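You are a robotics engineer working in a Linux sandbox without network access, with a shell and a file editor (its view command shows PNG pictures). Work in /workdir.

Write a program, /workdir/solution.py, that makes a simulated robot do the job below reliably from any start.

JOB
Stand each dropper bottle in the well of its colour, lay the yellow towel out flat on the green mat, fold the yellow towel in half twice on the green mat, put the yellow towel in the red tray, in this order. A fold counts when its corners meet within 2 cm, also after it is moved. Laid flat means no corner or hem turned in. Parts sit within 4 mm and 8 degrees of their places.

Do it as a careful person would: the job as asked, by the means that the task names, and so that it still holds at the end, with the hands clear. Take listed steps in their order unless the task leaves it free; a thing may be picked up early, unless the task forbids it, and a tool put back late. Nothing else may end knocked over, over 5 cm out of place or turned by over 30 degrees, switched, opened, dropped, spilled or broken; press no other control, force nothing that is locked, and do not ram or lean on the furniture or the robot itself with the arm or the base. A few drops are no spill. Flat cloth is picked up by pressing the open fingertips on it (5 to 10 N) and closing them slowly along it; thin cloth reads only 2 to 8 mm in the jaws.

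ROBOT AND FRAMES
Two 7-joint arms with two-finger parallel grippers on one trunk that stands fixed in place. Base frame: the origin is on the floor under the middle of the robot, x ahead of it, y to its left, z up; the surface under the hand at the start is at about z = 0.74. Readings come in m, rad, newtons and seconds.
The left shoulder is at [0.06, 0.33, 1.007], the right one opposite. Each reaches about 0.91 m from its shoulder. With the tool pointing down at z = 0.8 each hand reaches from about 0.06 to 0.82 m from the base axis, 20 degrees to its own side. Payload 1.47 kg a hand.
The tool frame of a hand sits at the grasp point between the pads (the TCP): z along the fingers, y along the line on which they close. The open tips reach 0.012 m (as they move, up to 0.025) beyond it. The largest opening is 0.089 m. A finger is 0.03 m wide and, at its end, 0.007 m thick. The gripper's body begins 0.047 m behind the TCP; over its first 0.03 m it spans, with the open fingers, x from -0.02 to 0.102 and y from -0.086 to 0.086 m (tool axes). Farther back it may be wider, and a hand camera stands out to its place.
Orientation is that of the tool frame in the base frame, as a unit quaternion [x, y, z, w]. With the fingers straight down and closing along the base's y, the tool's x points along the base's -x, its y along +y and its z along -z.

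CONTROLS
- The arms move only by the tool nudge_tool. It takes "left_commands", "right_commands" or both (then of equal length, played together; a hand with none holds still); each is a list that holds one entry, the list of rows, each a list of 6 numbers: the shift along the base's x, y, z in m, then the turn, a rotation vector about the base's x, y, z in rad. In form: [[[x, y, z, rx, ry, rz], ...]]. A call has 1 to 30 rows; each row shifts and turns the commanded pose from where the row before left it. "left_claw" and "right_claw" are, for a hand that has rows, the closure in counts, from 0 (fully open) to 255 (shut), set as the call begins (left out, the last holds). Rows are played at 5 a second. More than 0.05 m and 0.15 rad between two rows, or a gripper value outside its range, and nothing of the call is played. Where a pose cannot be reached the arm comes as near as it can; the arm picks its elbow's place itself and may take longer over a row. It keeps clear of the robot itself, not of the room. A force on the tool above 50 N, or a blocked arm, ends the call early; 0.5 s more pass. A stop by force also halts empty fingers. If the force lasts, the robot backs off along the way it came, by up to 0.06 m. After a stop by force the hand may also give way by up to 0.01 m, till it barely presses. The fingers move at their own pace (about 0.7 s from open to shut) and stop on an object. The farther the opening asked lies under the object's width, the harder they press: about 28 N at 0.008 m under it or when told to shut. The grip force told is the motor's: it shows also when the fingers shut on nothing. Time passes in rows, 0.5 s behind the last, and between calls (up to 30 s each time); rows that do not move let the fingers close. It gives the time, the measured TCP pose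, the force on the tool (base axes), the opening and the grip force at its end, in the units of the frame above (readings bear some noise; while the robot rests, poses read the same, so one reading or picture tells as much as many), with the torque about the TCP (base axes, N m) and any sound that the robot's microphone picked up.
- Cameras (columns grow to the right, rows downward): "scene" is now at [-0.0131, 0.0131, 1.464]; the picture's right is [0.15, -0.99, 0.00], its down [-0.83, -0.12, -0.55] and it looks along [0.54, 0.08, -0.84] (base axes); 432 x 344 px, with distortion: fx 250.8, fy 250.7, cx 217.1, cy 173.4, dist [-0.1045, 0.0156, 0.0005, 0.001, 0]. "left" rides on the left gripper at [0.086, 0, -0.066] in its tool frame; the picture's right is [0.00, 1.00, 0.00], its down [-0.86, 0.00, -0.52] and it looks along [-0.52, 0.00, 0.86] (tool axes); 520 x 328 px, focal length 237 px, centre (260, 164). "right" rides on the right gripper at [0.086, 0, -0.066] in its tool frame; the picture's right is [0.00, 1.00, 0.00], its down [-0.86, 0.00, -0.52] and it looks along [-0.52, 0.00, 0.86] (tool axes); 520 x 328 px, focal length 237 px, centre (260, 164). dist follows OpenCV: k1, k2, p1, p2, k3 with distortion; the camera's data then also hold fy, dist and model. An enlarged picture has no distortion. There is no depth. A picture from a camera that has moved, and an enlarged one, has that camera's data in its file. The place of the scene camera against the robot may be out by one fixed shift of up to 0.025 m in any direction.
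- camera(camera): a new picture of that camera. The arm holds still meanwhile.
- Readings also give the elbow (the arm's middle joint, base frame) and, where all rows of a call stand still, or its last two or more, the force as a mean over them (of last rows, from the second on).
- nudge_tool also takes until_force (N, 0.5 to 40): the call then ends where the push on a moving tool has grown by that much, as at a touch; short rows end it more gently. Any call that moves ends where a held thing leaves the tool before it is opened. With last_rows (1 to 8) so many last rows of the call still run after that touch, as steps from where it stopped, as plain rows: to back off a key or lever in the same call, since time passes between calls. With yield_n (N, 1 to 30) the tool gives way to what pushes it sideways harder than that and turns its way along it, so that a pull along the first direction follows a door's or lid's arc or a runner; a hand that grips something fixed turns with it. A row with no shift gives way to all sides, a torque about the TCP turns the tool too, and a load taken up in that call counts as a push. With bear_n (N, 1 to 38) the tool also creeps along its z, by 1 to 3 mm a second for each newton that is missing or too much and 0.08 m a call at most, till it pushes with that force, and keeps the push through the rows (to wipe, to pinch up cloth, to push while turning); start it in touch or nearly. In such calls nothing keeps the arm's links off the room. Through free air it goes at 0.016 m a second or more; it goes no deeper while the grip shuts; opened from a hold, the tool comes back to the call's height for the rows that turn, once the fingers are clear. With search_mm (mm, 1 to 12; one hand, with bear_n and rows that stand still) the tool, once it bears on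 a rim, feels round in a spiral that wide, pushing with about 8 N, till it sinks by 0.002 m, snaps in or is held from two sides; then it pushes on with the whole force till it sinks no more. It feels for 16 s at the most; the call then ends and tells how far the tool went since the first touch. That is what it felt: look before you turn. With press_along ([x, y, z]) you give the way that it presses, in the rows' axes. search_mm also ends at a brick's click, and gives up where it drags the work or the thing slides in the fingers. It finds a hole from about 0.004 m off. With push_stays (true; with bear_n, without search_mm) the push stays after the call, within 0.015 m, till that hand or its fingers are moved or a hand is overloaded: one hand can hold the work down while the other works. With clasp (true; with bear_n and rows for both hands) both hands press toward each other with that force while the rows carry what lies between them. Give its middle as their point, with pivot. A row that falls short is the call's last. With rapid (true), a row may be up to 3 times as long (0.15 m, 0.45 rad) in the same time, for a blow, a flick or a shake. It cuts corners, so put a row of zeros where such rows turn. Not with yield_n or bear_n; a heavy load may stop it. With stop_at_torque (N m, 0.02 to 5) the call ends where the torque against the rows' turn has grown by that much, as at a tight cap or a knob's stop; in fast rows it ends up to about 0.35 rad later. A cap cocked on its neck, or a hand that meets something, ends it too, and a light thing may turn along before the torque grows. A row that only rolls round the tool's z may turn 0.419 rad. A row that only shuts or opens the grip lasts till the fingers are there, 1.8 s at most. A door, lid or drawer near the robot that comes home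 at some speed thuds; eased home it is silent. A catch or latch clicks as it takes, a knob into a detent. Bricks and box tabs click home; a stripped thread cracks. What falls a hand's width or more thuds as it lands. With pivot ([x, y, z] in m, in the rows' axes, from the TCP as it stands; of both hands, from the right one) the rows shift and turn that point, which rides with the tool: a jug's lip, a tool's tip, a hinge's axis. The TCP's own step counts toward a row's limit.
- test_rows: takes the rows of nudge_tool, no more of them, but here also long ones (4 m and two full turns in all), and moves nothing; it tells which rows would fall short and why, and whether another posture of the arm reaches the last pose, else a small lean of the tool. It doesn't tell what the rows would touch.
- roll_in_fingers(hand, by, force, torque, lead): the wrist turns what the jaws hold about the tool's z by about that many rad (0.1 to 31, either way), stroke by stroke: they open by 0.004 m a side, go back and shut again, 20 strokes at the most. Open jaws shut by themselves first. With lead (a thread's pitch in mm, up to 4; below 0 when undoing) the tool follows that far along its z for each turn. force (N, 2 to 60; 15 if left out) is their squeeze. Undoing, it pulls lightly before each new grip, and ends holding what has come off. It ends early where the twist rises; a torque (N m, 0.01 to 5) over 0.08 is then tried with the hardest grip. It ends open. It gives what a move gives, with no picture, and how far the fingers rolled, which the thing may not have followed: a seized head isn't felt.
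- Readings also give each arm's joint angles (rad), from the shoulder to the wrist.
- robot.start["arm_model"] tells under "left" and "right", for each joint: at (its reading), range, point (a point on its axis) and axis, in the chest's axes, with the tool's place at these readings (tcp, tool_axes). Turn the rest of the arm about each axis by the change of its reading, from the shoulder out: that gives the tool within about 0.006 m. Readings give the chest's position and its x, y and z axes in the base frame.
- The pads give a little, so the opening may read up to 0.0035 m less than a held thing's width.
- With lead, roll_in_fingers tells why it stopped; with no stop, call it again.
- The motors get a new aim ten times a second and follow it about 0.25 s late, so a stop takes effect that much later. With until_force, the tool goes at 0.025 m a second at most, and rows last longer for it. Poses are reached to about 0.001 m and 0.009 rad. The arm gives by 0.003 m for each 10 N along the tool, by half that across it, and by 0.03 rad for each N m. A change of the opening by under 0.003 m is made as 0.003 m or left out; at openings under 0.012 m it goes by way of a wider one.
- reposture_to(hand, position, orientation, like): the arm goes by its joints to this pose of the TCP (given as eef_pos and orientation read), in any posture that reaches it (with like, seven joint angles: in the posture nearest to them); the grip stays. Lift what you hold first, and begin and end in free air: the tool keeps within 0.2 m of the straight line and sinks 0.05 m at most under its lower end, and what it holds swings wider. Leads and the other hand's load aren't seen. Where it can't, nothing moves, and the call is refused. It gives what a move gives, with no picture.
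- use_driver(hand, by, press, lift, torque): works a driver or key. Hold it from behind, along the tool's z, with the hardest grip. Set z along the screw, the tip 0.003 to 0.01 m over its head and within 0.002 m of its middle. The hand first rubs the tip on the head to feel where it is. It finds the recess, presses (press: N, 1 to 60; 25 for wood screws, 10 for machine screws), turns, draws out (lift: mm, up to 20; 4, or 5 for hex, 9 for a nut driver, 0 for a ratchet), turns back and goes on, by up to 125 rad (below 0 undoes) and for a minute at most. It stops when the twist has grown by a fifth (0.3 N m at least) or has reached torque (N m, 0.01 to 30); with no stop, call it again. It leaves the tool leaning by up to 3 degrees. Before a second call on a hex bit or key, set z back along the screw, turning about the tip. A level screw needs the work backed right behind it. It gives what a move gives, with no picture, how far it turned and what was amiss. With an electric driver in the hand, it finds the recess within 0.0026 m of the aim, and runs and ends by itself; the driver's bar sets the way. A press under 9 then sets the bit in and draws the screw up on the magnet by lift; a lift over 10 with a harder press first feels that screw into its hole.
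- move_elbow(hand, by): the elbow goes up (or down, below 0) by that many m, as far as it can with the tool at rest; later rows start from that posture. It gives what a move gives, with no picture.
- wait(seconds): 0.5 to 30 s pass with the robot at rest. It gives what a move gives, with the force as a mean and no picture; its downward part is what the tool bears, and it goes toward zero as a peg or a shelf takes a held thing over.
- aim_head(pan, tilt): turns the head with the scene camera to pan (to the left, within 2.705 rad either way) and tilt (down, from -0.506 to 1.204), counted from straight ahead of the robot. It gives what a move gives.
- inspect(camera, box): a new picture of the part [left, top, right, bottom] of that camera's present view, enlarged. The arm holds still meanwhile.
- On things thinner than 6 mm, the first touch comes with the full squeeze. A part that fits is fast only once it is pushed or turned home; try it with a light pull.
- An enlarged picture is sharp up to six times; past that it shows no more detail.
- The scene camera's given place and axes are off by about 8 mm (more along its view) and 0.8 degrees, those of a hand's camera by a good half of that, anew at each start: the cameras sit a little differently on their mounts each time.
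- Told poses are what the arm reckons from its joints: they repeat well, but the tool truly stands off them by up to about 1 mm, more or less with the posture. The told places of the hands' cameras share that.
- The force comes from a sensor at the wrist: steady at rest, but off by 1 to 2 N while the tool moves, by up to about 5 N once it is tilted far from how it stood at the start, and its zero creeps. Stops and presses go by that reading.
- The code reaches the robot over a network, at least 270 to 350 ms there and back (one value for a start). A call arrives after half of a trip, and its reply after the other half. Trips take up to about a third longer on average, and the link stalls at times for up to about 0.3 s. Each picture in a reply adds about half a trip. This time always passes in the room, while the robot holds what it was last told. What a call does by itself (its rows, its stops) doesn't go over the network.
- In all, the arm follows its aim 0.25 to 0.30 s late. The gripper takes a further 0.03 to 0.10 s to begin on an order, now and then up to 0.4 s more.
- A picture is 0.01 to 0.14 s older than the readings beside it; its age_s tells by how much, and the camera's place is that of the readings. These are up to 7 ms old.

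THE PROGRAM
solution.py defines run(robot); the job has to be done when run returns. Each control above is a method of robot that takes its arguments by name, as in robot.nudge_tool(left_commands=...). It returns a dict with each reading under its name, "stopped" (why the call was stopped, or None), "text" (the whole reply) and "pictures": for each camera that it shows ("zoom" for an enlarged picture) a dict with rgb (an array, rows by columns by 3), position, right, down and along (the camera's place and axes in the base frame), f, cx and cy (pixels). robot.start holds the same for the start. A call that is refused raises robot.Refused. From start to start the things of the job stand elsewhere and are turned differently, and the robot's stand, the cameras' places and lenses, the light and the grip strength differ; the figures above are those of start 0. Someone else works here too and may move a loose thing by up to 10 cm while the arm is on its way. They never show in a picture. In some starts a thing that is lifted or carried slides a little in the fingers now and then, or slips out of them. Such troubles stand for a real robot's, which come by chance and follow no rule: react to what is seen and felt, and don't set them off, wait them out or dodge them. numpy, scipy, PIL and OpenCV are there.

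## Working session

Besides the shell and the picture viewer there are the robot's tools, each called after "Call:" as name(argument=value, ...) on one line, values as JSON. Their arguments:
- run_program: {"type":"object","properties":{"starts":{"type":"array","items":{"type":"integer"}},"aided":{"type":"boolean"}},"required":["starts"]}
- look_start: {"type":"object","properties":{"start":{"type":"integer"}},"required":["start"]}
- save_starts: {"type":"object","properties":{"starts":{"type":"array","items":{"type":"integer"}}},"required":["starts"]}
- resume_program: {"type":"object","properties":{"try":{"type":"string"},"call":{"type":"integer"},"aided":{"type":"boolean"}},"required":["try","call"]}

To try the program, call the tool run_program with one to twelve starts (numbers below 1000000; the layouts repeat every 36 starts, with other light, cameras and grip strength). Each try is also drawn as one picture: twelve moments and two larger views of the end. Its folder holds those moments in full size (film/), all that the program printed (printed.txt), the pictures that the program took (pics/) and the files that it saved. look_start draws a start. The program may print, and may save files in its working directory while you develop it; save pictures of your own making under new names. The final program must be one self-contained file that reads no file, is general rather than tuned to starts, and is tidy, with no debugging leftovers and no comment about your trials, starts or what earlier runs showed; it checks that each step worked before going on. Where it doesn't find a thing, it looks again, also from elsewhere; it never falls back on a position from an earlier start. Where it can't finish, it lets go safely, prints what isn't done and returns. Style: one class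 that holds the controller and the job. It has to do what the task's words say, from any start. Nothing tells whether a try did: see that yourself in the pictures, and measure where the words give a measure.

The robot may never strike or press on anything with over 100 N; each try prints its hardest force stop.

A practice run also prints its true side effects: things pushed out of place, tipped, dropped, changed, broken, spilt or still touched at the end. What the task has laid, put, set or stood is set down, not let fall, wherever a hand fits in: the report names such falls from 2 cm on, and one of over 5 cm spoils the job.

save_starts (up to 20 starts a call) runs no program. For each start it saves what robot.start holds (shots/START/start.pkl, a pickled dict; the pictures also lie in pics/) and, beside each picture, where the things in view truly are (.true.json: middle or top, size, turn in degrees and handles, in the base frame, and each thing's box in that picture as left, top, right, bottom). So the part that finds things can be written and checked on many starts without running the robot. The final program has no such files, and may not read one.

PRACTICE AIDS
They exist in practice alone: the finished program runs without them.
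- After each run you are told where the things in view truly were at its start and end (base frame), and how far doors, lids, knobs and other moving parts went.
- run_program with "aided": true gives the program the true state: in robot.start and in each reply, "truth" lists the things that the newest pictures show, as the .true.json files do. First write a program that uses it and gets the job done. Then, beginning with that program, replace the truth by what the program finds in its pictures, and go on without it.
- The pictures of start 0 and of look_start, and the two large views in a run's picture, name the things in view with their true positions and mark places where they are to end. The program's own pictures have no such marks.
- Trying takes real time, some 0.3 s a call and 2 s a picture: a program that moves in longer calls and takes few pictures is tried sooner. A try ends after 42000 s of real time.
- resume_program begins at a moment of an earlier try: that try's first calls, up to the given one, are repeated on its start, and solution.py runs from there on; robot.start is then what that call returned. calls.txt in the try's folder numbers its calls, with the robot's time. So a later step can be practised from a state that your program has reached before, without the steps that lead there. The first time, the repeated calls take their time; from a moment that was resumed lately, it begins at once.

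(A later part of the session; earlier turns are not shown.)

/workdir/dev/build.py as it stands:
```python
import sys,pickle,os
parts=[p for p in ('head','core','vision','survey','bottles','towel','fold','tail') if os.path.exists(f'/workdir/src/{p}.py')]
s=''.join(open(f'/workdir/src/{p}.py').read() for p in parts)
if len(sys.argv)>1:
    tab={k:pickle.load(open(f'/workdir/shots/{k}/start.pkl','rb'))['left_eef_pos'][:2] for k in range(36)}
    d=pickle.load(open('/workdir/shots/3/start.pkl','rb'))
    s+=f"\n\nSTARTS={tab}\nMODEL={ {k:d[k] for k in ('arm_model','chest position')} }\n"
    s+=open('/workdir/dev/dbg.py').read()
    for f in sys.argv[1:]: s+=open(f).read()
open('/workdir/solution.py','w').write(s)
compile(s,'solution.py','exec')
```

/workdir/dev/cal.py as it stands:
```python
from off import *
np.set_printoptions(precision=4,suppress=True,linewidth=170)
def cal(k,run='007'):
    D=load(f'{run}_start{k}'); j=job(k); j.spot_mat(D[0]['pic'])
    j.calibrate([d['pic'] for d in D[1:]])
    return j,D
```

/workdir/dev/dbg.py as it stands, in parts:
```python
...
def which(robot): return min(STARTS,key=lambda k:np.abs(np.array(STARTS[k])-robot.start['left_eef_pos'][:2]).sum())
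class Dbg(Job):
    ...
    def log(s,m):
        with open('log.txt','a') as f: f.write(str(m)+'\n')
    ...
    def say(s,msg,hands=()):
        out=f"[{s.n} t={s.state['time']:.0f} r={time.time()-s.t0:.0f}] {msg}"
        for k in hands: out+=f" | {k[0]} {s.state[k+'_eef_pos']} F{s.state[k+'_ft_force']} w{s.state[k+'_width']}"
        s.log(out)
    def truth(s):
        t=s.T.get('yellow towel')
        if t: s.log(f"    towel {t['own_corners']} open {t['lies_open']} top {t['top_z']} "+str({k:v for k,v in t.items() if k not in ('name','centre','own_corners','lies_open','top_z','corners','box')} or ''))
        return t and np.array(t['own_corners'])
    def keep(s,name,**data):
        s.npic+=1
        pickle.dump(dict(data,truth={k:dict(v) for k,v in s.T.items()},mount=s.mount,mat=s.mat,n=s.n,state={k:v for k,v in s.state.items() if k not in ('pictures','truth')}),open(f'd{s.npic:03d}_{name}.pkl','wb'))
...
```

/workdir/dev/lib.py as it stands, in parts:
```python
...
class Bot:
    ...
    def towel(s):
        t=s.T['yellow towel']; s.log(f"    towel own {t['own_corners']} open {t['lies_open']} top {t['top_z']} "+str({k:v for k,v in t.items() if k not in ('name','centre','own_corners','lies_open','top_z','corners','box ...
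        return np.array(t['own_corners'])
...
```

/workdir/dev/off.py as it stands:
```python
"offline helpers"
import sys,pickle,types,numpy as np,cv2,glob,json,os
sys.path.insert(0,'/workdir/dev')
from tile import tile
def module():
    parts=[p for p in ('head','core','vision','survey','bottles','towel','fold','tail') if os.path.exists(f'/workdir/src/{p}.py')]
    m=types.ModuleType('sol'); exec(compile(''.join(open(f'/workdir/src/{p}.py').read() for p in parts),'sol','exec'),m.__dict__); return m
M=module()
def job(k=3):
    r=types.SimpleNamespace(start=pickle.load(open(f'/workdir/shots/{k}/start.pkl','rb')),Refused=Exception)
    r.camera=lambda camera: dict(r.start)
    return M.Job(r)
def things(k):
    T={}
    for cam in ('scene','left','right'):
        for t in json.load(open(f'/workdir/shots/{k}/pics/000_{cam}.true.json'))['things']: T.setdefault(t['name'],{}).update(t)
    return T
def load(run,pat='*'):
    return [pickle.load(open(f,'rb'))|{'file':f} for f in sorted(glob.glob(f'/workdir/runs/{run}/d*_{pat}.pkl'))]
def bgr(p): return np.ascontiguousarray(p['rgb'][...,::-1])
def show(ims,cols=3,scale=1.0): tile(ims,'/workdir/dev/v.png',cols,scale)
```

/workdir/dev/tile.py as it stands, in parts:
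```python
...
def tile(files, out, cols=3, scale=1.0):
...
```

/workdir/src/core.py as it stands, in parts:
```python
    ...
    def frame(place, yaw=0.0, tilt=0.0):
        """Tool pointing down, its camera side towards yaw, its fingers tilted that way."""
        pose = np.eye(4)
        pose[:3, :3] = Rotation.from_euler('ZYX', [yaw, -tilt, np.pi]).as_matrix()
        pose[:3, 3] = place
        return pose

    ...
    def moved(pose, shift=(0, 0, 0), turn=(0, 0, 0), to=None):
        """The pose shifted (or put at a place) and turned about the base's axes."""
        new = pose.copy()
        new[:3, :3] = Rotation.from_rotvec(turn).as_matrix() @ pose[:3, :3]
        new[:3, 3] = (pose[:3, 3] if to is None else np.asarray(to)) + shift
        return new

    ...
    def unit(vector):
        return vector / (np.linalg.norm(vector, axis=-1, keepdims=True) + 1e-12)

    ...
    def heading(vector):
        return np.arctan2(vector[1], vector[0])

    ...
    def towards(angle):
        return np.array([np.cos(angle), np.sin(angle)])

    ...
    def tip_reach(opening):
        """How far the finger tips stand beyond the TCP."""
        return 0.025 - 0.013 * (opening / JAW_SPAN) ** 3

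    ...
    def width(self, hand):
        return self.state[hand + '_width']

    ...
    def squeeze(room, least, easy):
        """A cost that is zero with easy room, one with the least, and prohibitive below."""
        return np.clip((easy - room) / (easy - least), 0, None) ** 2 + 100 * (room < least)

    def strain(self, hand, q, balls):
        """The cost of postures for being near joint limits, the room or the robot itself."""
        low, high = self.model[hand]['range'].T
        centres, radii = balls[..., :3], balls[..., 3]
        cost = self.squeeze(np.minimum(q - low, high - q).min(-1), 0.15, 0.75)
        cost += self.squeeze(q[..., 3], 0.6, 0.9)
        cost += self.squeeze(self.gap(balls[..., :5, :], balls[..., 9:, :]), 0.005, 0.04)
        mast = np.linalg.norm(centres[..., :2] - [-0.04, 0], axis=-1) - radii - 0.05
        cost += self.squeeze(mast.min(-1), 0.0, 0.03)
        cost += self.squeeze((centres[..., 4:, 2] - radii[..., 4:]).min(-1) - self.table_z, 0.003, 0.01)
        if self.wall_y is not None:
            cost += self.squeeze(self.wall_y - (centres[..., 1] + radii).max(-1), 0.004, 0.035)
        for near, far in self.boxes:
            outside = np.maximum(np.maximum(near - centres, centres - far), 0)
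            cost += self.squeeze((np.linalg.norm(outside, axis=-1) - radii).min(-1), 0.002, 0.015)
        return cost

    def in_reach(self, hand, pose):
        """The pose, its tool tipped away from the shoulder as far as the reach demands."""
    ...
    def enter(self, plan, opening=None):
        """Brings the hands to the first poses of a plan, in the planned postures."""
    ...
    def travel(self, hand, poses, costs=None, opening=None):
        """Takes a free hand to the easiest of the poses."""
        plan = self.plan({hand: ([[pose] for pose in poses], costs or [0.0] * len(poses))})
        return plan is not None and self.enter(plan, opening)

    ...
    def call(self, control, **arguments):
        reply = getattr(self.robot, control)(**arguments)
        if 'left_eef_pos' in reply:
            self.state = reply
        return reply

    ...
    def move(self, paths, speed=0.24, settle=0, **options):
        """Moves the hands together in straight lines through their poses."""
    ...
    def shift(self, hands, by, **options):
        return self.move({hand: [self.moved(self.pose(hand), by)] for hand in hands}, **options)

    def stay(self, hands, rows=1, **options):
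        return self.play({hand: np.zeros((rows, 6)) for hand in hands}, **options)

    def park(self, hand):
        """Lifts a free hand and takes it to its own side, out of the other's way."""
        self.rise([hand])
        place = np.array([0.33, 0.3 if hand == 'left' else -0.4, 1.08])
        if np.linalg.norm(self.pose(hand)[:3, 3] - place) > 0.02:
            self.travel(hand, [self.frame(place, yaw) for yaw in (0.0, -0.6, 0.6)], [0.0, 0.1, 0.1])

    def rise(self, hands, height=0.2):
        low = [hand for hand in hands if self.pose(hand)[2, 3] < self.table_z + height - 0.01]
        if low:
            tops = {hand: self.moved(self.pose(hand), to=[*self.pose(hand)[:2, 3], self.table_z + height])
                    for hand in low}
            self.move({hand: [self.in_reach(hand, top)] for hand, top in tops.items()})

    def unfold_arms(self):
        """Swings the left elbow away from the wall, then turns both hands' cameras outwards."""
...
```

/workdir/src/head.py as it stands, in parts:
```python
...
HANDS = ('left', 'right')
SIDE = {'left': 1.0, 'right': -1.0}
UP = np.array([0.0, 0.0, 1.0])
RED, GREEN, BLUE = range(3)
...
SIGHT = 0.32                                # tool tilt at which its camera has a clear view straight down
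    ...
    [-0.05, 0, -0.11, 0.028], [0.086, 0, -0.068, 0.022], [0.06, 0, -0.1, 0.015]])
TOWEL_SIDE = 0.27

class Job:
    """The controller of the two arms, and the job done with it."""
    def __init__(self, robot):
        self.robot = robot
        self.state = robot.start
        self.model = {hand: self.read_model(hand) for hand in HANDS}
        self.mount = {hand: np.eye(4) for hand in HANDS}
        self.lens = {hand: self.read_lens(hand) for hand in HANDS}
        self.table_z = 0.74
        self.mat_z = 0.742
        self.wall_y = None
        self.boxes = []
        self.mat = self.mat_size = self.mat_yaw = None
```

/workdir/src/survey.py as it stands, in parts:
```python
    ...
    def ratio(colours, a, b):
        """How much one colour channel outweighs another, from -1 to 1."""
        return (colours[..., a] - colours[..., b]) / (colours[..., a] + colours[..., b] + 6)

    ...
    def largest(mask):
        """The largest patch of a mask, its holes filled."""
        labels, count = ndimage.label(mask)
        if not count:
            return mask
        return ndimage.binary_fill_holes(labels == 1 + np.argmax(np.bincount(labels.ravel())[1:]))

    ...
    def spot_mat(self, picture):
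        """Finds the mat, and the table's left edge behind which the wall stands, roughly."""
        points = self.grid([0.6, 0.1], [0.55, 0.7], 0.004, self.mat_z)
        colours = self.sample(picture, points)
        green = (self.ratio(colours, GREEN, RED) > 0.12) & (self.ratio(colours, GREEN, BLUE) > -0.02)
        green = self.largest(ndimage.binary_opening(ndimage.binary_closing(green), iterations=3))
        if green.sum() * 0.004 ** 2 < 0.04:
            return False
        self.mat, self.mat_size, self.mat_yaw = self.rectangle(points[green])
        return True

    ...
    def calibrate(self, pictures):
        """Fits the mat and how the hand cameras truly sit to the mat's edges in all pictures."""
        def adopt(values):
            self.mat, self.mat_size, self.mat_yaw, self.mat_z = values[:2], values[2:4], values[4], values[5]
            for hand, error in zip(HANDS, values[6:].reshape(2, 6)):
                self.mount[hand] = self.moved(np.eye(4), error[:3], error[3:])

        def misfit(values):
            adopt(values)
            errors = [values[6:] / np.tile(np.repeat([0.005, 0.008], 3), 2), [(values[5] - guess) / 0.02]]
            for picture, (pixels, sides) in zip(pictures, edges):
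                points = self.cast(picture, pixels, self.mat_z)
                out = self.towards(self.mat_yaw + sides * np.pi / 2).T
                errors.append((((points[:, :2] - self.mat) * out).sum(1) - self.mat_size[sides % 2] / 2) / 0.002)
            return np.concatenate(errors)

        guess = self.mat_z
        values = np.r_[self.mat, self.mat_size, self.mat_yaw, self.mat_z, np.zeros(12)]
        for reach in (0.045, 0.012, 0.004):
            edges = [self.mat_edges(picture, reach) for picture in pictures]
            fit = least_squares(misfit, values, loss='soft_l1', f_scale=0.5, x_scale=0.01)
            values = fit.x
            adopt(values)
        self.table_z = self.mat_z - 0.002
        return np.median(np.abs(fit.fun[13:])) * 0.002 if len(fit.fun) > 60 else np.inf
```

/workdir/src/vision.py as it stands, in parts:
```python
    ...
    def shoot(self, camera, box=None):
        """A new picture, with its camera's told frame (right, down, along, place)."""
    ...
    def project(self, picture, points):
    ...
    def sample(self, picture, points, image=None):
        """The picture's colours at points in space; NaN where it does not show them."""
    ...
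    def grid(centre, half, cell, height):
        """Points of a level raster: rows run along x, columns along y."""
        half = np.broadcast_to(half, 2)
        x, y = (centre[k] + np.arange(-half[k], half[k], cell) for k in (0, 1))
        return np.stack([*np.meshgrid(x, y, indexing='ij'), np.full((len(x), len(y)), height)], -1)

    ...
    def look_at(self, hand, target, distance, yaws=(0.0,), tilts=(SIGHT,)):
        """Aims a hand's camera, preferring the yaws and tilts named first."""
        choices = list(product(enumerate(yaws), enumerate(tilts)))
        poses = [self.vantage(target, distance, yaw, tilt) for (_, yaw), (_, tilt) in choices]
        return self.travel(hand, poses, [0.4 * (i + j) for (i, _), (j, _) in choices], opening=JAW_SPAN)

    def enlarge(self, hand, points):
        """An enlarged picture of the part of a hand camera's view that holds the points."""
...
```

View /workdir/dev/v.png

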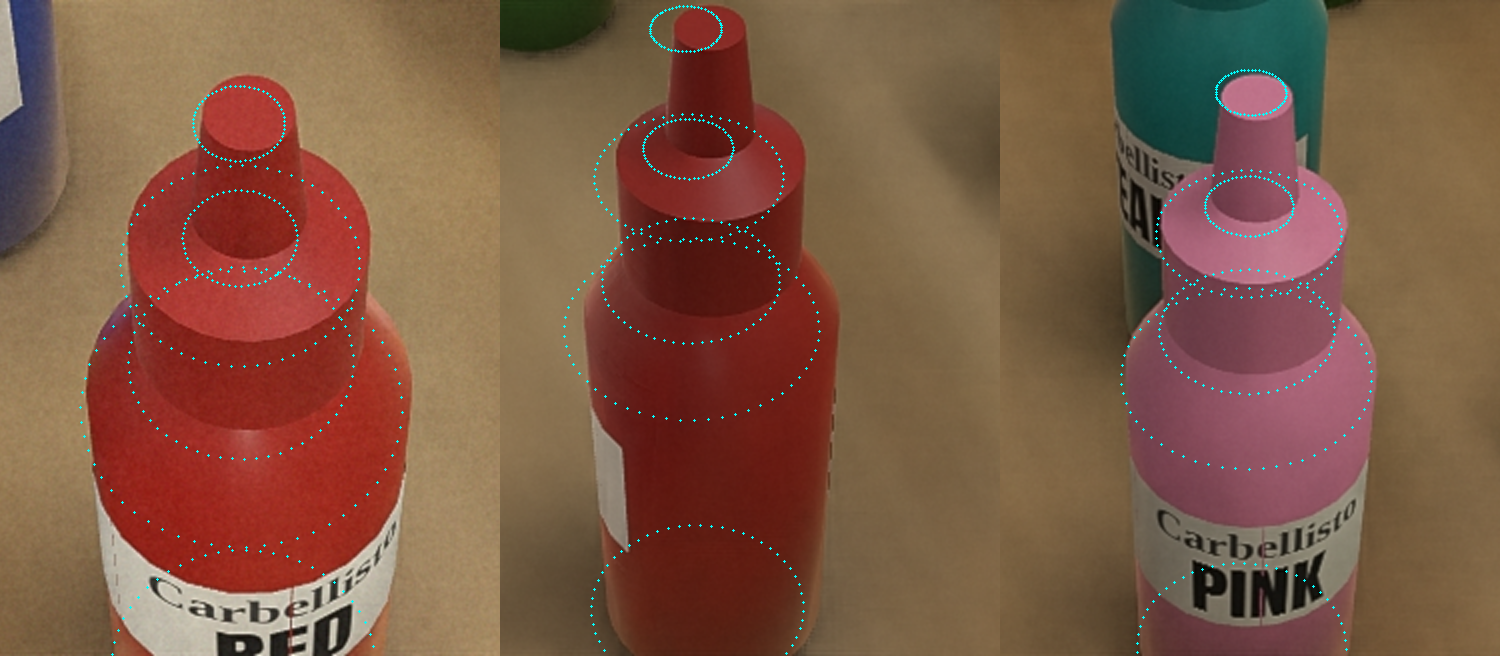

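```bash
cd /workdir
python3 - <<'E'
s=open('src/survey.py').read()
s=s.replace('"""Finds the mat, and the table\'s left edge behind which the wall stands, roughly."""','"""Finds the mat roughly."""')
s+='''
    def find_wall(self, picture):
        """The wall stands just behind the table's left edge."""
        points = self.grid(self.mat + [0, 0.42], [0.16, 0.2], 0.002, self.table_z)
        wood = np.ma.median(np.ma.masked_invalid(self.ratio(self.sample(picture, points), RED, BLUE)), 0)
        drop = np.convolve(wood.filled(np.nan), np.repeat([-1, 1], 6) / 6, 'valid')
        if np.nanmax(drop) > 0.08:
            self.wall_y = points[0, np.nanargmax(drop) + 6, 1] + 0.017

    def survey(self):
        """Finds the mat and the wall, and calibrates both hand cameras on the way."""
        self.unfold_arms()
        for pan, tilt in ((None, None), (0.1, 0.95), (-0.4, 0.9), (0.5, 0.9)):
            if pan is not None:
                self.call('aim_head', pan=pan, tilt=tilt)
            if self.spot_mat(self.shoot('scene')):
                break
        else:
            return False
        pictures = []
        for hand in ('right', 'left'):
            for (x, y), distance, yaws, tilts in (
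                    ((0, 0.12), 0.42, (0,), (SIGHT, 0.55, 0.8)),
                    ((0.08, -0.1), 0.33, (-1.4, -1.0, -0.6), (SIGHT, 0.6)),
                    ((0.08, 0.0), 0.3, (0,), (0.9, 0.7, 0.5)),
                    ((-0.08, 0.0), 0.3, (1.4, 1.0, 0.6), (SIGHT, 0.6)),
                    ((0.1, 0.18), 0.28, (0, -0.3), (SIGHT, 0.55, 0.8))):
                target = [*(self.mat + [x, y * SIDE[hand]]), self.mat_z]
                if self.look_at(hand, target, distance, np.multiply(yaws, SIDE[hand]), tilts):
                    pictures.append(self.shoot(hand))
            if hand == 'right':
                self.park(hand)
        if self.calibrate(pictures) > 0.0015:
            return False
        self.find_wall(next(picture for picture in pictures if picture['camera'] == 'left'))
        return True
'''
s=s.replace('''errors = [values[6:] / np.tile(np.repeat([0.005, 0.008], 3), 2), [(values[5] - guess) / 0.02]]''','''errors = [values[6:] / np.tile(np.repeat([0.005, 0.008], 3), 2), (values[:6] - guess) / 0.05]''')
s=s.replace('''        guess = self.mat_z
        values = np.r_[self.mat, self.mat_size, self.mat_yaw, self.mat_z, np.zeros(12)]
        for reach in (0.045, 0.012, 0.004):''','''        guess = np.r_[self.mat, self.mat_size, self.mat_yaw, self.mat_z]
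        values = np.r_[guess, np.zeros(12)]
        for reach in (0.06, 0.02, 0.004):''').replace('fit.fun[13:]','fit.fun[18:]')
open('src/survey.py','w').write(s)
s=open('src/head.py').read()
s=s.replace("        self.wall_y = None\n","        self.wall_y = self.model['left']['point'][0, 1] + 0.16  # taken as near until it is seen\n")
open('src/head.py','w').write(s)
s=open('src/core.py').read()
s=s.replace('''        if self.wall_y is not None:
            cost += self.squeeze(self.wall_y''','''        cost += self.squeeze(self.wall_y''')
open('src/core.py','w').write(s)
E
cat > src/towel.py <<'E'

    # ------------------------------------------------------- seeing the towel

    def on_mat(self, points, margin=0.0):
        axes = np.array([self.towards(self.mat_yaw), self.towards(self.mat_yaw + np.pi / 2)])
        return (np.abs((points[..., :2] - self.mat) @ axes.T) < self.mat_size / 2 - margin).all(-1)

    def cloth_mask(self, picture, points):
        """Which points of a raster show the towel."""
        colours = cv2.GaussianBlur(self.sample(picture, points), (3, 3), 0)
        warmth, yellowness = self.ratio(colours, RED, BLUE), self.ratio(colours, GREEN, BLUE)
        yellow = (yellowness > 0.36) & (np.abs(self.ratio(colours, RED, GREEN) - 0.08) < 0.11)
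        yellow |= self.on_mat(points, 0.003) & (warmth > 0.17)
        for near, far in self.boxes:
            yellow &= ~((points[..., :2] > near[:2]) & (points[..., :2] < far[:2])).all(-1)
        return self.largest(ndimage.binary_opening(ndimage.binary_closing(yellow, iterations=2), iterations=1))

    def see_towel(self, centre):
        """Looks down on the towel; gives its shape, or None if it is not wholly in view."""
        self.park('left')
        target = np.array([*centre, self.mat_z])
        if not self.look_at('right', target + [0.01, 0, 0], 0.45, (0, 0.3), (0.45, SIGHT, 0.6, 0.8)):
            return None
        picture = self.shoot('right')
        points = self.grid(centre, [0.3, 0.42], 0.001, self.mat_z + 0.002)
        mask = self.cloth_mask(picture, points)
        if mask.sum() < 4000:
            return None
        return self.shape(mask, points[0, 0, :2], picture)

    def shape(self, mask, origin, picture):
        """Mask, outline (anticlockwise, in steps of 1 mm), area and middle of the cloth."""
        contour = max(cv2.findContours(mask.astype(np.uint8), cv2.RETR_EXTERNAL, cv2.CHAIN_APPROX_NONE)[0], key=len)
        line = ndimage.gaussian_filter1d(contour[:, 0, ::-1].astype(float), 1.5, axis=0, mode='wrap')
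        if cv2.contourArea(np.float32(line), True) < 0:
            line = line[::-1]
        run = np.r_[0, np.cumsum(np.linalg.norm(np.diff(line, axis=0), axis=1))]
        line = np.column_stack([np.interp(np.arange(0, run[-1]), run, column) for column in line.T])
        return dict(mask=mask, origin=origin, outline=origin + line / 1000, area=mask.sum() / 1e6,
                    middle=origin + np.argwhere(mask).mean(0) / 1000, picture=picture)

    @staticmethod
    def covers(towel, places):
        cells = np.moveaxis((places - towel['origin']) * 1000, -1, 0)
        return ndimage.map_coordinates(towel['mask'].astype(np.float32), cells, order=1)

    @staticmethod
    def bulge(line):
        """How far a line strays from its chord."""
        chord = line[-1] - line[0]
        return np.abs((line - line[0]) @ [chord[1], -chord[0]]).max() / (np.linalg.norm(chord) + 1e-9)

    def tips(self, towel):
        """The points of the outline that jut out, each rated for being a true corner."""
        line = towel['outline']

        def angles(span):
            ahead, behind = (np.roll(line, k, 0) - line for k in (-span, span))
            return (self.heading(behind.T) - self.heading(ahead.T)) % (2 * np.pi)

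        near, far = angles(8), angles(22)
        blend = near + far
        found = []
        for k in np.flatnonzero((blend == ndimage.minimum_filter1d(blend, 41, mode='wrap')) & (far < 2.5)):
            ahead, behind = (line[(k + sign * np.arange(3, 45)) % len(line)] for sign in (1, -1))
            crooked = self.bulge(ahead) + self.bulge(behind)
            odd = (max(far[k] - 1.65, (1.5 - far[k]) / 3, 0) / 0.35) ** 2 + (max(near[k] - 1.85, 0) / 0.35) ** 2
            inward = self.heading(self.unit(ahead[22] - line[k]) + self.unit(behind[22] - line[k]))
            found.append(dict(index=k, place=line[k], inward=inward, angle=far[k],
                              rating=1 / (1 + odd + (crooked / 0.008) ** 2)))
        return found

    # ----------------------------------------------------- handling the towel

    def pinch_pose(self, place, yaw, tilt, opening):
        """The tool pose whose finger tips rest on the mat either side of a place."""
        pose = self.frame([*place, self.mat_z], yaw, tilt)
        return self.moved(pose, pose[:3, :3] @ [0.015 * np.sign(tilt), 0, -self.tip_reach(opening)])

    def pinches(self, towel, tip):
        """Tool poses that pinch the cloth close to a tip with both fingers on it, and their costs."""
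        places = self.grid(tip['place'], 0.045, 0.002, 0)[..., :2].reshape(-1, 2)
        places = places[self.covers(towel, places) > 0.5]
        distances = np.linalg.norm(places - tip['place'], axis=1)
        poses, costs = [], []
        for twist, tilts in product((0, -0.4, 0.4, -0.8, 0.8), ((0.0,), (-0.5, -0.25, 0.25, 0.5))):
            yaw = tip['inward'] + twist
            lengths = np.linspace(-0.015, 0.015, 11) if tilts[0] == 0 else np.linspace(-0.005, 0.005, 3)
            share = [self.covers(towel, places[:, None] + lengths[:, None] * self.towards(yaw)
                                 + side * (PINCH / 2 + 0.007) * self.towards(yaw + np.pi / 2)).mean(1)
                     for side in (-1, 1)]
            fit = distances + 0.2 * np.maximum(0.6 - np.minimum(*share), 0)
            best = np.argmin(fit)
            for flip, tilt in product((0, np.pi), tilts):
                poses.append(self.pinch_pose(places[best], yaw + flip, tilt, PINCH))
                costs.append(40 * fit[best] + 0.5 * abs(twist) + 1.2 * abs(tilt))
        return poses, costs

    def pinch(self, plan, opening=PINCH):
        """Presses the open finger tips on the cloth and shuts them; gives the hands that hold it."""
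        if not self.enter(plan, opening):
            return []
        if not self.move({hand: [self.moved(plan[hand]['path'][1], 0.012 * UP)] for hand in plan}, speed=0.12):
            return []
        press = dict(bear_n=7, press_along=[0, 0, -1])
        self.stay(plan, 7, **press)
        self.stay(plan, 3, opening=0, **press)
        return [hand for hand in plan if self.width(hand) > 0.001]

    def let_go(self, hands, opening=PINCH):
        """Sets the held cloth down, smoothes the pinch out and lifts the fingers off it."""
        press = dict(bear_n=3, press_along=[0, 0, -1])
        self.stay(hands, 4, **press)
        self.stay(hands, 3, opening=opening, **press)
        self.shift(hands, 0.05 * UP, speed=0.12)
        self.rise(hands, 0.14)

    def held_at(self, hand, grip, place, height, turn=0.0):
        """The pose that takes the finger tips of a grip to a place, turned about the upright."""
        pose = self.moved(grip, turn=turn * UP, to=[*place, self.mat_z + height + 0.025])
        for _ in range(2):
            pose = self.in_reach(hand, pose)
            lowest = 0.025 * pose[:3, 2] - [0, 0, 0.015 * abs(pose[2, 0])]
            pose[:3, 3] = np.array([*place, self.mat_z + height]) - lowest
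        return pose

    def trail(self, towel, tip, hand='right'):
        """Lifts the towel by one tip and draws it out across the mat."""
        poses, costs = self.pinches(towel, tip)
        way = -SIDE[hand] * np.array([0, 1.0])
        lane = self.mat - [0.03, 0]
        paths, rated = [], []
        for pose, cost in zip(poses, costs):
            ideal = (self.heading(way) - tip['inward'] + np.pi) % (2 * np.pi) - np.pi
            for turn in (ideal, ideal / 2, ideal - np.sign(ideal) * 2 * np.pi):
                paths.append([self.moved(pose, 0.09 * UP), pose, self.held_at(hand, pose, pose[:2, 3], 0.2),
                              self.held_at(hand, pose, lane + 0.13 * way, 0.36, turn / 2),
                              self.held_at(hand, pose, lane - 0.09 * way, 0.07, turn),
                              self.held_at(hand, pose, lane - 0.17 * way, 0.008, turn)])
                rated.append(cost + 0.5 * (turn == ideal / 2))
        plan = self.plan({hand: (paths, rated)})
        if plan is None:
            return False
        path = plan[hand]['path']
        done = bool(self.pinch(plan)) and self.move({hand: path[2:4]}, settle=2) and self.move({hand: path[4:]})
        if done:
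            self.let_go([hand])
        else:
            self.stay([hand], 2, opening=PINCH)
            self.rise([hand])
        return done

    def spread_plan(self, towel, pair):
        """Plans to lift two tips (left hand's first), stretch them and lay the towel down."""
        span = pair[0]['place'] - pair[1]['place']
        way = np.sign((towel['middle'] - pair[0]['place']) @ [span[1], -span[0]])
        apart = np.linalg.norm(span)
        choices = {}
        for hand, tip in zip(HANDS, pair):
            side = SIDE[hand]
            turn = self.heading([way, -side]) - tip['inward']
            turn = (turn + np.pi) % (2 * np.pi) - np.pi
            poses, costs = self.pinches(towel, tip)
            paths = []
            for pose in poses:
                wide = side * (TOWEL_SIDE / 2 - 0.015)
                narrow = side * max(apart / 2 - 0.015, 0.075)
                paths.append([self.moved(pose, 0.07 * UP), pose, self.held_at(hand, pose, pose[:2, 3], 0.1),
                              self.held_at(hand, pose, self.mat + [0.15 * way, narrow], 0.3, turn),
                              self.held_at(hand, pose, self.mat + [0.15 * way, wide], 0.3, turn),
                              self.held_at(hand, pose, self.mat + [-0.06 * way, wide], 0.05, turn),
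                              self.held_at(hand, pose, self.mat + [-0.125 * way, wide], 0.006, turn)])
            choices[hand] = (paths, costs)
        return self.plan(choices)

    def spread(self, plan):
        """Carries out a spread_plan; gives how far apart the hands got, or None if the cloth got away."""
        paths = {hand: plan[hand]['path'] for hand in HANDS}
        held = self.pinch(plan)
        if len(held) == 2 and self.move({hand: paths[hand][2:4] for hand in HANDS}, speed=0.2, settle=1):
            self.move({hand: [self.moved(self.pose(hand), [0, SIDE[hand] * 0.18 - paths[hand][3][1, 3] + self.mat[1], 0])]
                       for hand in HANDS}, speed=0.025, until_force=3)
            offsets = {hand: [0, self.pose(hand)[1, 3] - paths[hand][4][1, 3] - SIDE[hand] * 0.002, 0] for hand in HANDS}
            apart = self.pose('left')[1, 3] - self.pose('right')[1, 3]
            self.watch('taut')
            if self.move({hand: [self.moved(pose, offsets[hand]) for pose in paths[hand][5:]] for hand in HANDS}, speed=0.2):
                self.let_go(HANDS)
                return apart
        self.stay(HANDS, 2, opening=PINCH)
        self.rise(HANDS)
        return None

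    def pairs(self, towel):
        """Pairs of tips, the likeliest to be neighbouring corners first."""
        line, rated = towel['outline'], []
        for a, b in combinations(self.tips(towel), 2):
            apart = np.linalg.norm(a['place'] - b['place'])
            if apart < 0.13:
                continue
            arcs = (line[a['index']:b['index'] + 1], np.r_[line[b['index']:], line[:a['index'] + 1]])
            crooked = min(self.bulge(arc) for arc in arcs)
            length = np.exp(-((apart - TOWEL_SIDE) / (0.03 if apart > TOWEL_SIDE else 0.08)) ** 2)
            rated.append(((0.3 + a['rating']) * (0.3 + b['rating']) * length / (1 + (crooked / 0.04) ** 2), a, b))
        return sorted(rated, key=lambda entry: -entry[0])
E
sed -i 's/^TOWEL_SIDE = 0.27/TOWEL_SIDE = 0.27\nPINCH = 0.03                                # opening for a pinch of cloth/' src/head.py
cat >> dev/dbg.py <<'E'
def _watch(s,name):
    s.say(name,HANDS); s.truth()
Dbg.watch=_watch
E
cat > dev/t.py <<'E'
from cal import *
ims=[]
for k in (5,18,23):
    j,D=cal(k); d=[d for d in D if 'towel' in d['file']][0]; c=np.array(d['truth']['yellow towel']['centre'])
    j.find_wall([d['pic'] for d in D if 'bottles' in d['file']][0]); print(j.wall_y-j.mat[1])
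    pts=j.grid(c,0.14,0.001,0.744); m=j.cloth_mask(d['pic'],pts); t=j.shape(m,pts[0,0,:2],d['pic'])
    ims.append(draw(j,t,d['truth']['yellow towel']['own_corners'],c,0.14))
    j.state=d['state']; tips=j.tips(t); print([(round(x['rating'],2),round(x['angle'],2)) for x in tips], t['area'])
    import time; t0=time.time(); j.pinch=lambda p: print({h:(o['index'],o['cost']) for h,o in p.items()},time.time()-t0); j.stay=j.rise=lambda *a,**k:None
    j.trail(t,max(tips,key=lambda x:x['rating']))
show(ims,3,1.5)
E
cat >> dev/off.py <<'E'
def draw(j,t,corners=None,c=None,half=0.22,marks=(),text=''):
    c=j.mat if c is None else c
    pts=j.grid(c,half,0.001,j.mat_z+0.002); im=np.nan_to_num(j.sample(t['picture'],pts))[::-1,::-1,::-1].astype(np.uint8).copy(); n=im.shape[0]
    P=lambda p: (int(round(n-1-(p[1]-pts[0,0,1])*1000)),int(round(n-1-(p[0]-pts[0,0,0])*1000)))
    for p in t['outline'][::6]: cv2.circle(im,P(p),0,(255,0,255),-1)
    for x in j.tips(t):
        cv2.line(im,P(x['place']-0.004*j.towards(x['inward'])),P(x['place']-0.012*j.towards(x['inward'])),(255,255,255),1); cv2.putText(im,'%d'%min(9,x['rating']*10),P(x['place']-0.022*j.towards(x['inward'])+[-.004,.004]),0,0.4,(255,255,255),1)
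    for i,p in enumerate(corners if corners is not None else []): cv2.circle(im,P(p),3,(0,0,255),1); cv2.putText(im,'abcd'[i],P(np.array(p[:2])+[0,-.005]),0,0.4,(0,0,255),1)
    for p in marks: cv2.circle(im,P(p),9,(255,128,0),1)
    cv2.putText(im,text,(3,14),0,0.45,(255,255,255),1)
    return im
E
cd dev; python3 t.py
```

```text
0.4750000000000002
[(np.float64(0.43), np.float64(1.67)), (np.float64(0.22), np.float64(1.19)), (np.float64(0.12), np.float64(1.17)), (np.float64(0.19), np.float64(1.92)), (np.float64(0.15), np.float64(2.21)), (np.float64(0.19), np.float64(1.51)), (np.float64(0.18), np.float64(1.76)), (np.float64(0.09), np.float64(1.82)), (np.float64(0.25), np.float64(1.7)), (np.float64(0.11), np.float64(2.2))] 0.01201
{'right': (np.int64(57), np.float64(2.0638968581328756))} 1.1779510974884033
0.4750000000000002
[(np.float64(0.09), np.float64(2.4)), (np.float64(0.09), np.float64(2.37)), (np.float64(0.2), np.float64(2.12)), (np.float64(0.36), np.float64(1.84)), (np.float64(0.17), np.float64(2.08)), (np.float64(0.36), np.float64(1.44)), (np.float64(0.14), np.float64(2.12)), (np.float64(0.06), np.float64(1.35)), (np.float64(0.14), np.float64(2.0)), (np.float64(0.12), np.float64(2.18))] 0.013721
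{'right': (np.int64(5), np.float64(0.996243931514475))} 1.3168129920959473
0.4730000000000002
[(np.float64(0.09), np.float64(0.38)), (np.float64(0.15), np.float64(1.81)), (np.float64(0.22), np.float64(2.18)), (np.float64(0.13), np.float64(2.19)), (np.float64(0.44), np.float64(1.93)), (np.float64(0.12), np.float64(2.18)), (np.float64(0.11), np.float64(2.27)), (np.float64(0.12), np.float64(2.37))] 0.015595
{'right': (np.int64(3), np.float64(0.8074194146595078))} 1.0891625881195068
```

View /workdir/dev/v.png

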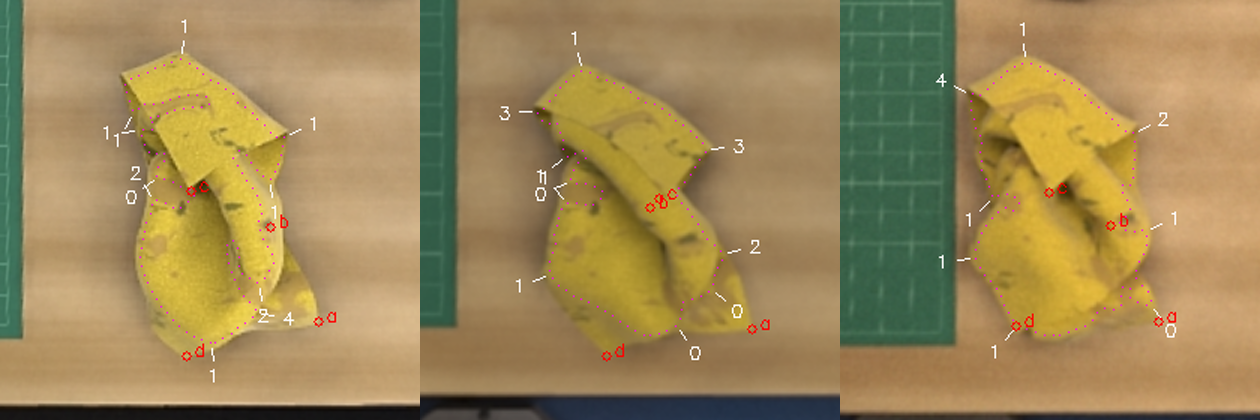

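```bash
cd /workdir/dev; cat > t.py <<'E'
from cal import *
ims=[]
for k in (5,18,23):
    j,D=cal(k); d=[d for d in D if 'towel' in d['file']][0]; c=np.array(d['truth']['yellow towel']['centre'])
    pts=j.grid(c,0.14,0.001,0.744); C=cv2.GaussianBlur(j.sample(d['pic'],pts),(0,0),1)[::-1,::-1]
    for a,b,g in ((1,2,1000),(0,1,2000),(0,2,1000)):
        f=j.ratio(C,a,b); m=np.nanmedian(f[:200,200:]); print(k,a,b,m,np.nanpercentile(f[:150,210:],[1,99])-m,np.nanmedian(f[150:180,120:140]))
        ims.append(cv2.applyColorMap(np.clip(np.nan_to_num(f-m)*g+128,0,255).astype(np.uint8),cv2.COLORMAP_JET))
    ims.append(np.nan_to_num(C[...,::-1]).astype(np.uint8))
show(ims,4,1.1)
E
python3 t.py
```

```text
5 1 2 0.14489807 [-0.0225  0.0158] 0.47684562
5 0 1 0.0862412 [-0.0111  0.0119] 0.072132945
5 0 2 0.22793597 [-0.0315  0.0255] 0.5308801
18 1 2 0.16668609 [-0.0238  0.0129] 0.49506554
18 0 1 0.090267174 [-0.0124  0.0146] 0.07695969
18 0 2 0.25370395 [-0.0347  0.0236] 0.55072
23 1 2 0.17334938 [-0.0214  0.0186] 0.49026638
23 0 1 0.11264178 [-0.0093  0.0119] 0.09960217
23 0 2 0.28091955 [-0.0278  0.0268] 0.5618355
```

View /workdir/dev/v.png

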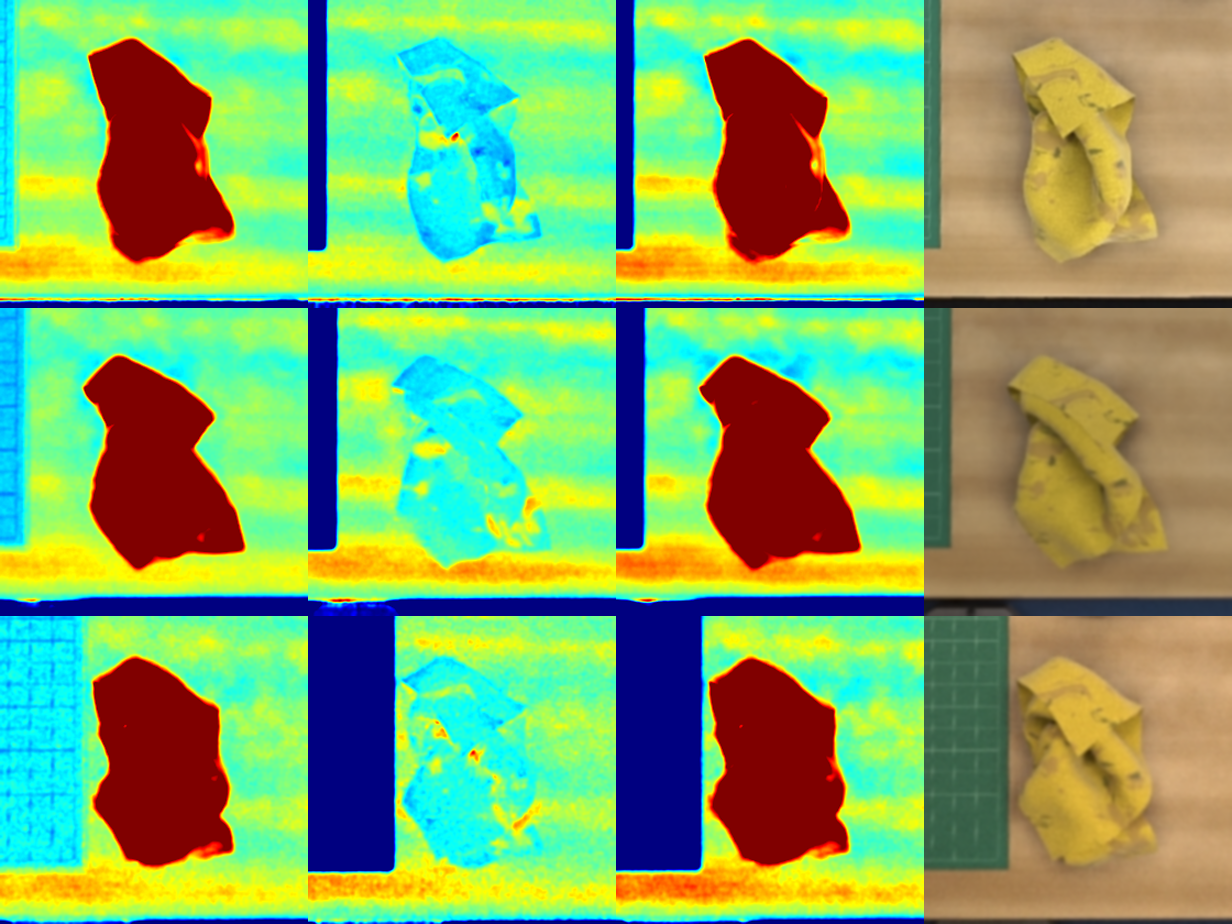

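```bash
cd /workdir; python3 - <<'E'
s=open('src/towel.py').read()
i=s.index("        warmth, yellowness ="); k=s.index("        for near, far in self.boxes:")
s=s[:i]+'''        warmth, redness, yellowness = (self.ratio(colours, *pair) for pair in ((RED, BLUE), (RED, GREEN), (GREEN, BLUE)))
        wood = ~self.on_mat(points, -0.01) & (redness > 0.02) & (redness < 0.2) & (yellowness > 0.05)
        if self.wood is None or wood.mean() > 0.4:
            self.wood = np.percentile(yellowness[wood], 35)
        yellow = (yellowness > self.wood + 0.1) & (np.abs(redness - 0.08) < 0.13)
        yellow |= self.on_mat(points, 0.003) & (warmth > self.wood + 0.05)
'''+s[k:]
i=s.index("    def see_towel("); k=s.index("    def shape(")
s=s[:i]+'''    def see_towel(self, centre):
        """Looks down on the towel and gives its shape; None if it is not there."""
        self.park('left')
        for _ in range(3):
            if not self.look_at('right', [*centre, self.mat_z], 0.45, (0, 0.3), (0.45, SIGHT, 0.6, 0.8)):
                return None
            picture = self.shoot('right')
            points = self.grid(centre, [0.3, 0.42], 0.001, self.mat_z + 0.002)
            self.wood = None
            mask = self.cloth_mask(picture, points)
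            if mask.sum() < 4000:
                return None
            low, high = points[mask].min(0), points[mask].max(0)
            if self.in_sight(picture, points[mask]).all():
                picture = self.enlarge('right', list(product(*zip(low - 0.015, high + 0.015))))
                mask = self.cloth_mask(picture, points)
                break
            centre = (low + high)[:2] / 2
        return self.shape(mask, points[0, 0, :2], picture)

'''+s[k:]
s=s.replace("        if self.wood is None or wood.mean() > 0.4:","        if self.wood is None:")
open('src/towel.py','w').write(s)
s=open('src/vision.py').read()
s=s.replace('''    @staticmethod
    def grid(''','''    def in_sight(self, picture, points):
        """Which points a hand camera's plain picture shows clear of its rim and the open fingers."""
        u, v = np.moveaxis(self.project(picture, points) - [picture['cx'], picture['cy']], -1, 0)
        return ((np.abs(u) < picture['cx'] - 4) & (np.abs(v) < picture['cy'] - 4)
                & ((v < 0.18 * picture['f']) | (np.abs(u) < 0.3 * picture['f'])))

    @staticmethod
    def grid(''')
open('src/vision.py','w').write(s)
s=open('src/head.py').read()
s=s.replace("        self.boxes = []\n","        self.boxes = []\n        self.wood = None\n")
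open('src/head.py','w').write(s)
E
cat >> dev/dbg.py <<'E'
def _see(s,c):
    t=Job.see_towel(s,c); s.say('seen '+(f"area {t['area']:.4f}" if t else 'NONE')); s.truth()
    if t: s.keep('towel',towel=t,geo=(s.mat,s.mat_size,s.mat_yaw,s.mat_z,s.wall_y))
    return t
Dbg.see_towel=_see
def _pinch(s,plan,opening=PINCH):
    r=Job.pinch(s,plan,opening); s.say(f'pinched {r} '+str({h:(int(o['index']),round(float(o['cost']),1)) for h,o in plan.items()}),list(plan)); s.truth(); return r
Dbg.pinch=_pinch
E
cat > dev/x2.py <<'E'
class X(Dbg):
    def hand_pics(s):
        s.park('left'); s.travel('left',[s.frame([0.45,0.12,1.0],0)])
        if s.travel('right',[s.frame([0.45,-0.14,z],np.pi/2,t) for z in (0.9,0.95,1.0) for t in (1.9,1.7,1.5)],[0,1,2]*3):
            for yaw in (0,-np.pi/2):
                s.move({'left':[s.frame([0.45,0.12,1.0],yaw)]})
                for w in (0.035,0.017,0.089):
                    s.stay(['left'],3,opening=w); s.keep('hand',pic=s.shoot('right'))
        s.park('left'); s.park('right')
    def go(s):
        k=which(s.robot); ok=s.survey(); m=np.array(s.T['green mat']['top']); s.say(f'survey {ok} {(s.mat-m[:2]).round(4)} z {s.mat_z:.4f} size {s.mat_size.round(4)} yaw {s.mat_yaw:.4f} wall {s.wall_y-m[1]:.3f}')
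        s.boxes=[(np.array([m[0]-0.22,m[1]+0.185,0.7]),np.array([m[0]+0.19,m[1]+0.45,0.83]))]
        if k==3: s.hand_pics()
        centre=np.array(s.T['yellow towel']['centre'][:2])
        for it in range(6):
            t=s.see_towel(centre); centre=s.mat
            if t is None or s.T['yellow towel']['lies_open']>0.95 or it==5: break
            plan=None
            if it:
                for score,a,b in s.pairs(t)[:4]:
                    order=[(a,b),(b,a)] if a['place'][1]>b['place'][1] else [(b,a),(a,b)]
                    for pair in order:
                        plan=s.spread_plan(t,pair)
                        if plan: break
                    if plan: break
            if plan:
                s.log(f"  pair {score:.2f} {pair[0]['place'].round(3)} {pair[1]['place'].round(3)}"); s.keep('act',marks=[p['place'] for p in pair])
                s.say(f'spread {s.spread(plan)}',HANDS)
            else:
                for tip in sorted(s.tips(t),key=lambda x:-x['rating'])[:1]:
                    s.keep('act',marks=[tip['place']]); s.say(f"trail {tip['place'].round(3)} {s.trail(t,tip)}")
E
python3 dev/build.py dev/x2.py; cd dev; cat > t.py <<'E'
from cal import *
ims=[]
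for k in (5,18,23):
    j,D=cal(k); d=[d for d in D if 'towel' in d['file']][0]; c=np.array(d['truth']['yellow towel']['centre'])
    pts=j.grid(c,0.14,0.001,0.744); m=j.cloth_mask(d['pic'],pts); t=j.shape(m,pts[0,0,:2],d['pic'])
    print([(round(x['rating'],2),(x['place']-d['truth']['yellow towel']['own_corners'][0][:2]).round(3)) for x in j.tips(t)], t['area'], j.in_sight(d['pic'],pts[m]).all())
    # synthetic flat towel: can both hands do it?
    pts=j.grid(j.mat,0.25,0.001,0.744); m=(abs(pts[...,:2]-j.mat)<0.135).all(-1); t=j.shape(m,pts[0,0,:2],d['pic']); j.state=d['state']; j.wall_y=j.mat[1]+.475
    import time
    for sc,a,b in j.pairs(t)[:4]:
        for pair in ((a,b),(b,a)):
            if pair[0]['place'][1]<pair[1]['place'][1]-0.05: continue
            t0=time.time(); p=j.spread_plan(t,pair); print(k,round(sc,2),(pair[0]['place']-j.mat).round(2),(pair[1]['place']-j.mat).round(2),p and {h:(int(o['index']),round(o['cost'],1)) for h,o in p.items()},round(time.time()-t0,1))
E
python3 t.py | sed 's/np.float64//g;s/array//g'
```

```text
[((0.43), ([0.003, 0.004])), ((0.22), ([0.125, 0.022])), ((0.14), ([0.178, 0.091])), ((0.69), ([0.162, 0.13 ])), ((0.11), ([-0.022,  0.089]))] 0.016492 True
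5 1.69 [-0.13 -0.13] [ 0.13 -0.13] {'right': (0, (1.5)), 'left': (23, (1.9))} 1.5
5 1.69 [ 0.13 -0.13] [-0.13 -0.13] {'left': (1, (1.1)), 'right': (1, (1.3))} 1.0
5 1.69 [-0.13  0.13] [-0.13 -0.13] {'right': (3, (1.3)), 'left': (3, (1.4))} 1.0
5 1.69 [0.13 0.13] [ 0.13 -0.13] {'right': (1, (1.1)), 'left': (1, (1.2))} 1.0
5 1.69 [0.13 0.13] [-0.13  0.13] {'left': (23, (1.7)), 'right': (0, (1.4))} 1.3
5 1.69 [-0.13  0.13] [0.13 0.13] {'right': (1, (1.1)), 'left': (3, (1.5))} 0.8
[((0.75), ([0.001, 0.001])), ((0.29), ([0.119, 0.029])), ((0.18), ([0.175, 0.114])), ((0.51), ([0.146, 0.144])), ((0.35), ([-0.017,  0.097]))] 0.017605 True
18 1.69 [-0.13 -0.13] [ 0.13 -0.13] None 1.2
18 1.69 [ 0.13 -0.13] [-0.13 -0.13] None 0.7
18 1.69 [-0.13  0.13] [-0.13 -0.13] {'right': (0, (1.0)), 'left': (0, (1.0))} 1.1
18 1.69 [0.13 0.13] [ 0.13 -0.13] {'right': (49, (2.8)), 'left': (39, (2.1))} 0.6
18 1.69 [0.13 0.13] [-0.13  0.13] None 1.7
18 1.69 [-0.13  0.13] [0.13 0.13] None 0.9
[((0.24), ([0.003, 0.003])), ((0.06), ([0.06 , 0.006])), ((0.24), ([0.129, 0.016])), ((0.11), ([0.175, 0.093])), ((0.31), ([0.153, 0.127])), ((0.13), ([0.045, 0.125])), ((0.13), ([-0.005,  0.096]))] 0.017422 True
23 1.69 [-0.13 -0.13] [ 0.13 -0.13] {'right': (35, (3.0)), 'left': (0, (1.1))} 2.3
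23 1.69 [ 0.13 -0.13] [-0.13 -0.13] None 0.7
23 1.69 [-0.13  0.13] [-0.13 -0.13] {'right': (0, (1.0)), 'left': (1, (1.1))} 1.0
23 1.69 [0.13 0.13] [ 0.13 -0.13] {'right': (29, (1.8)), 'left': (18, (1.9))} 0.6
23 1.69 [0.13 0.13] [-0.13  0.13] None 3.2
23 1.69 [-0.13  0.13] [0.13 0.13] None 0.7
```

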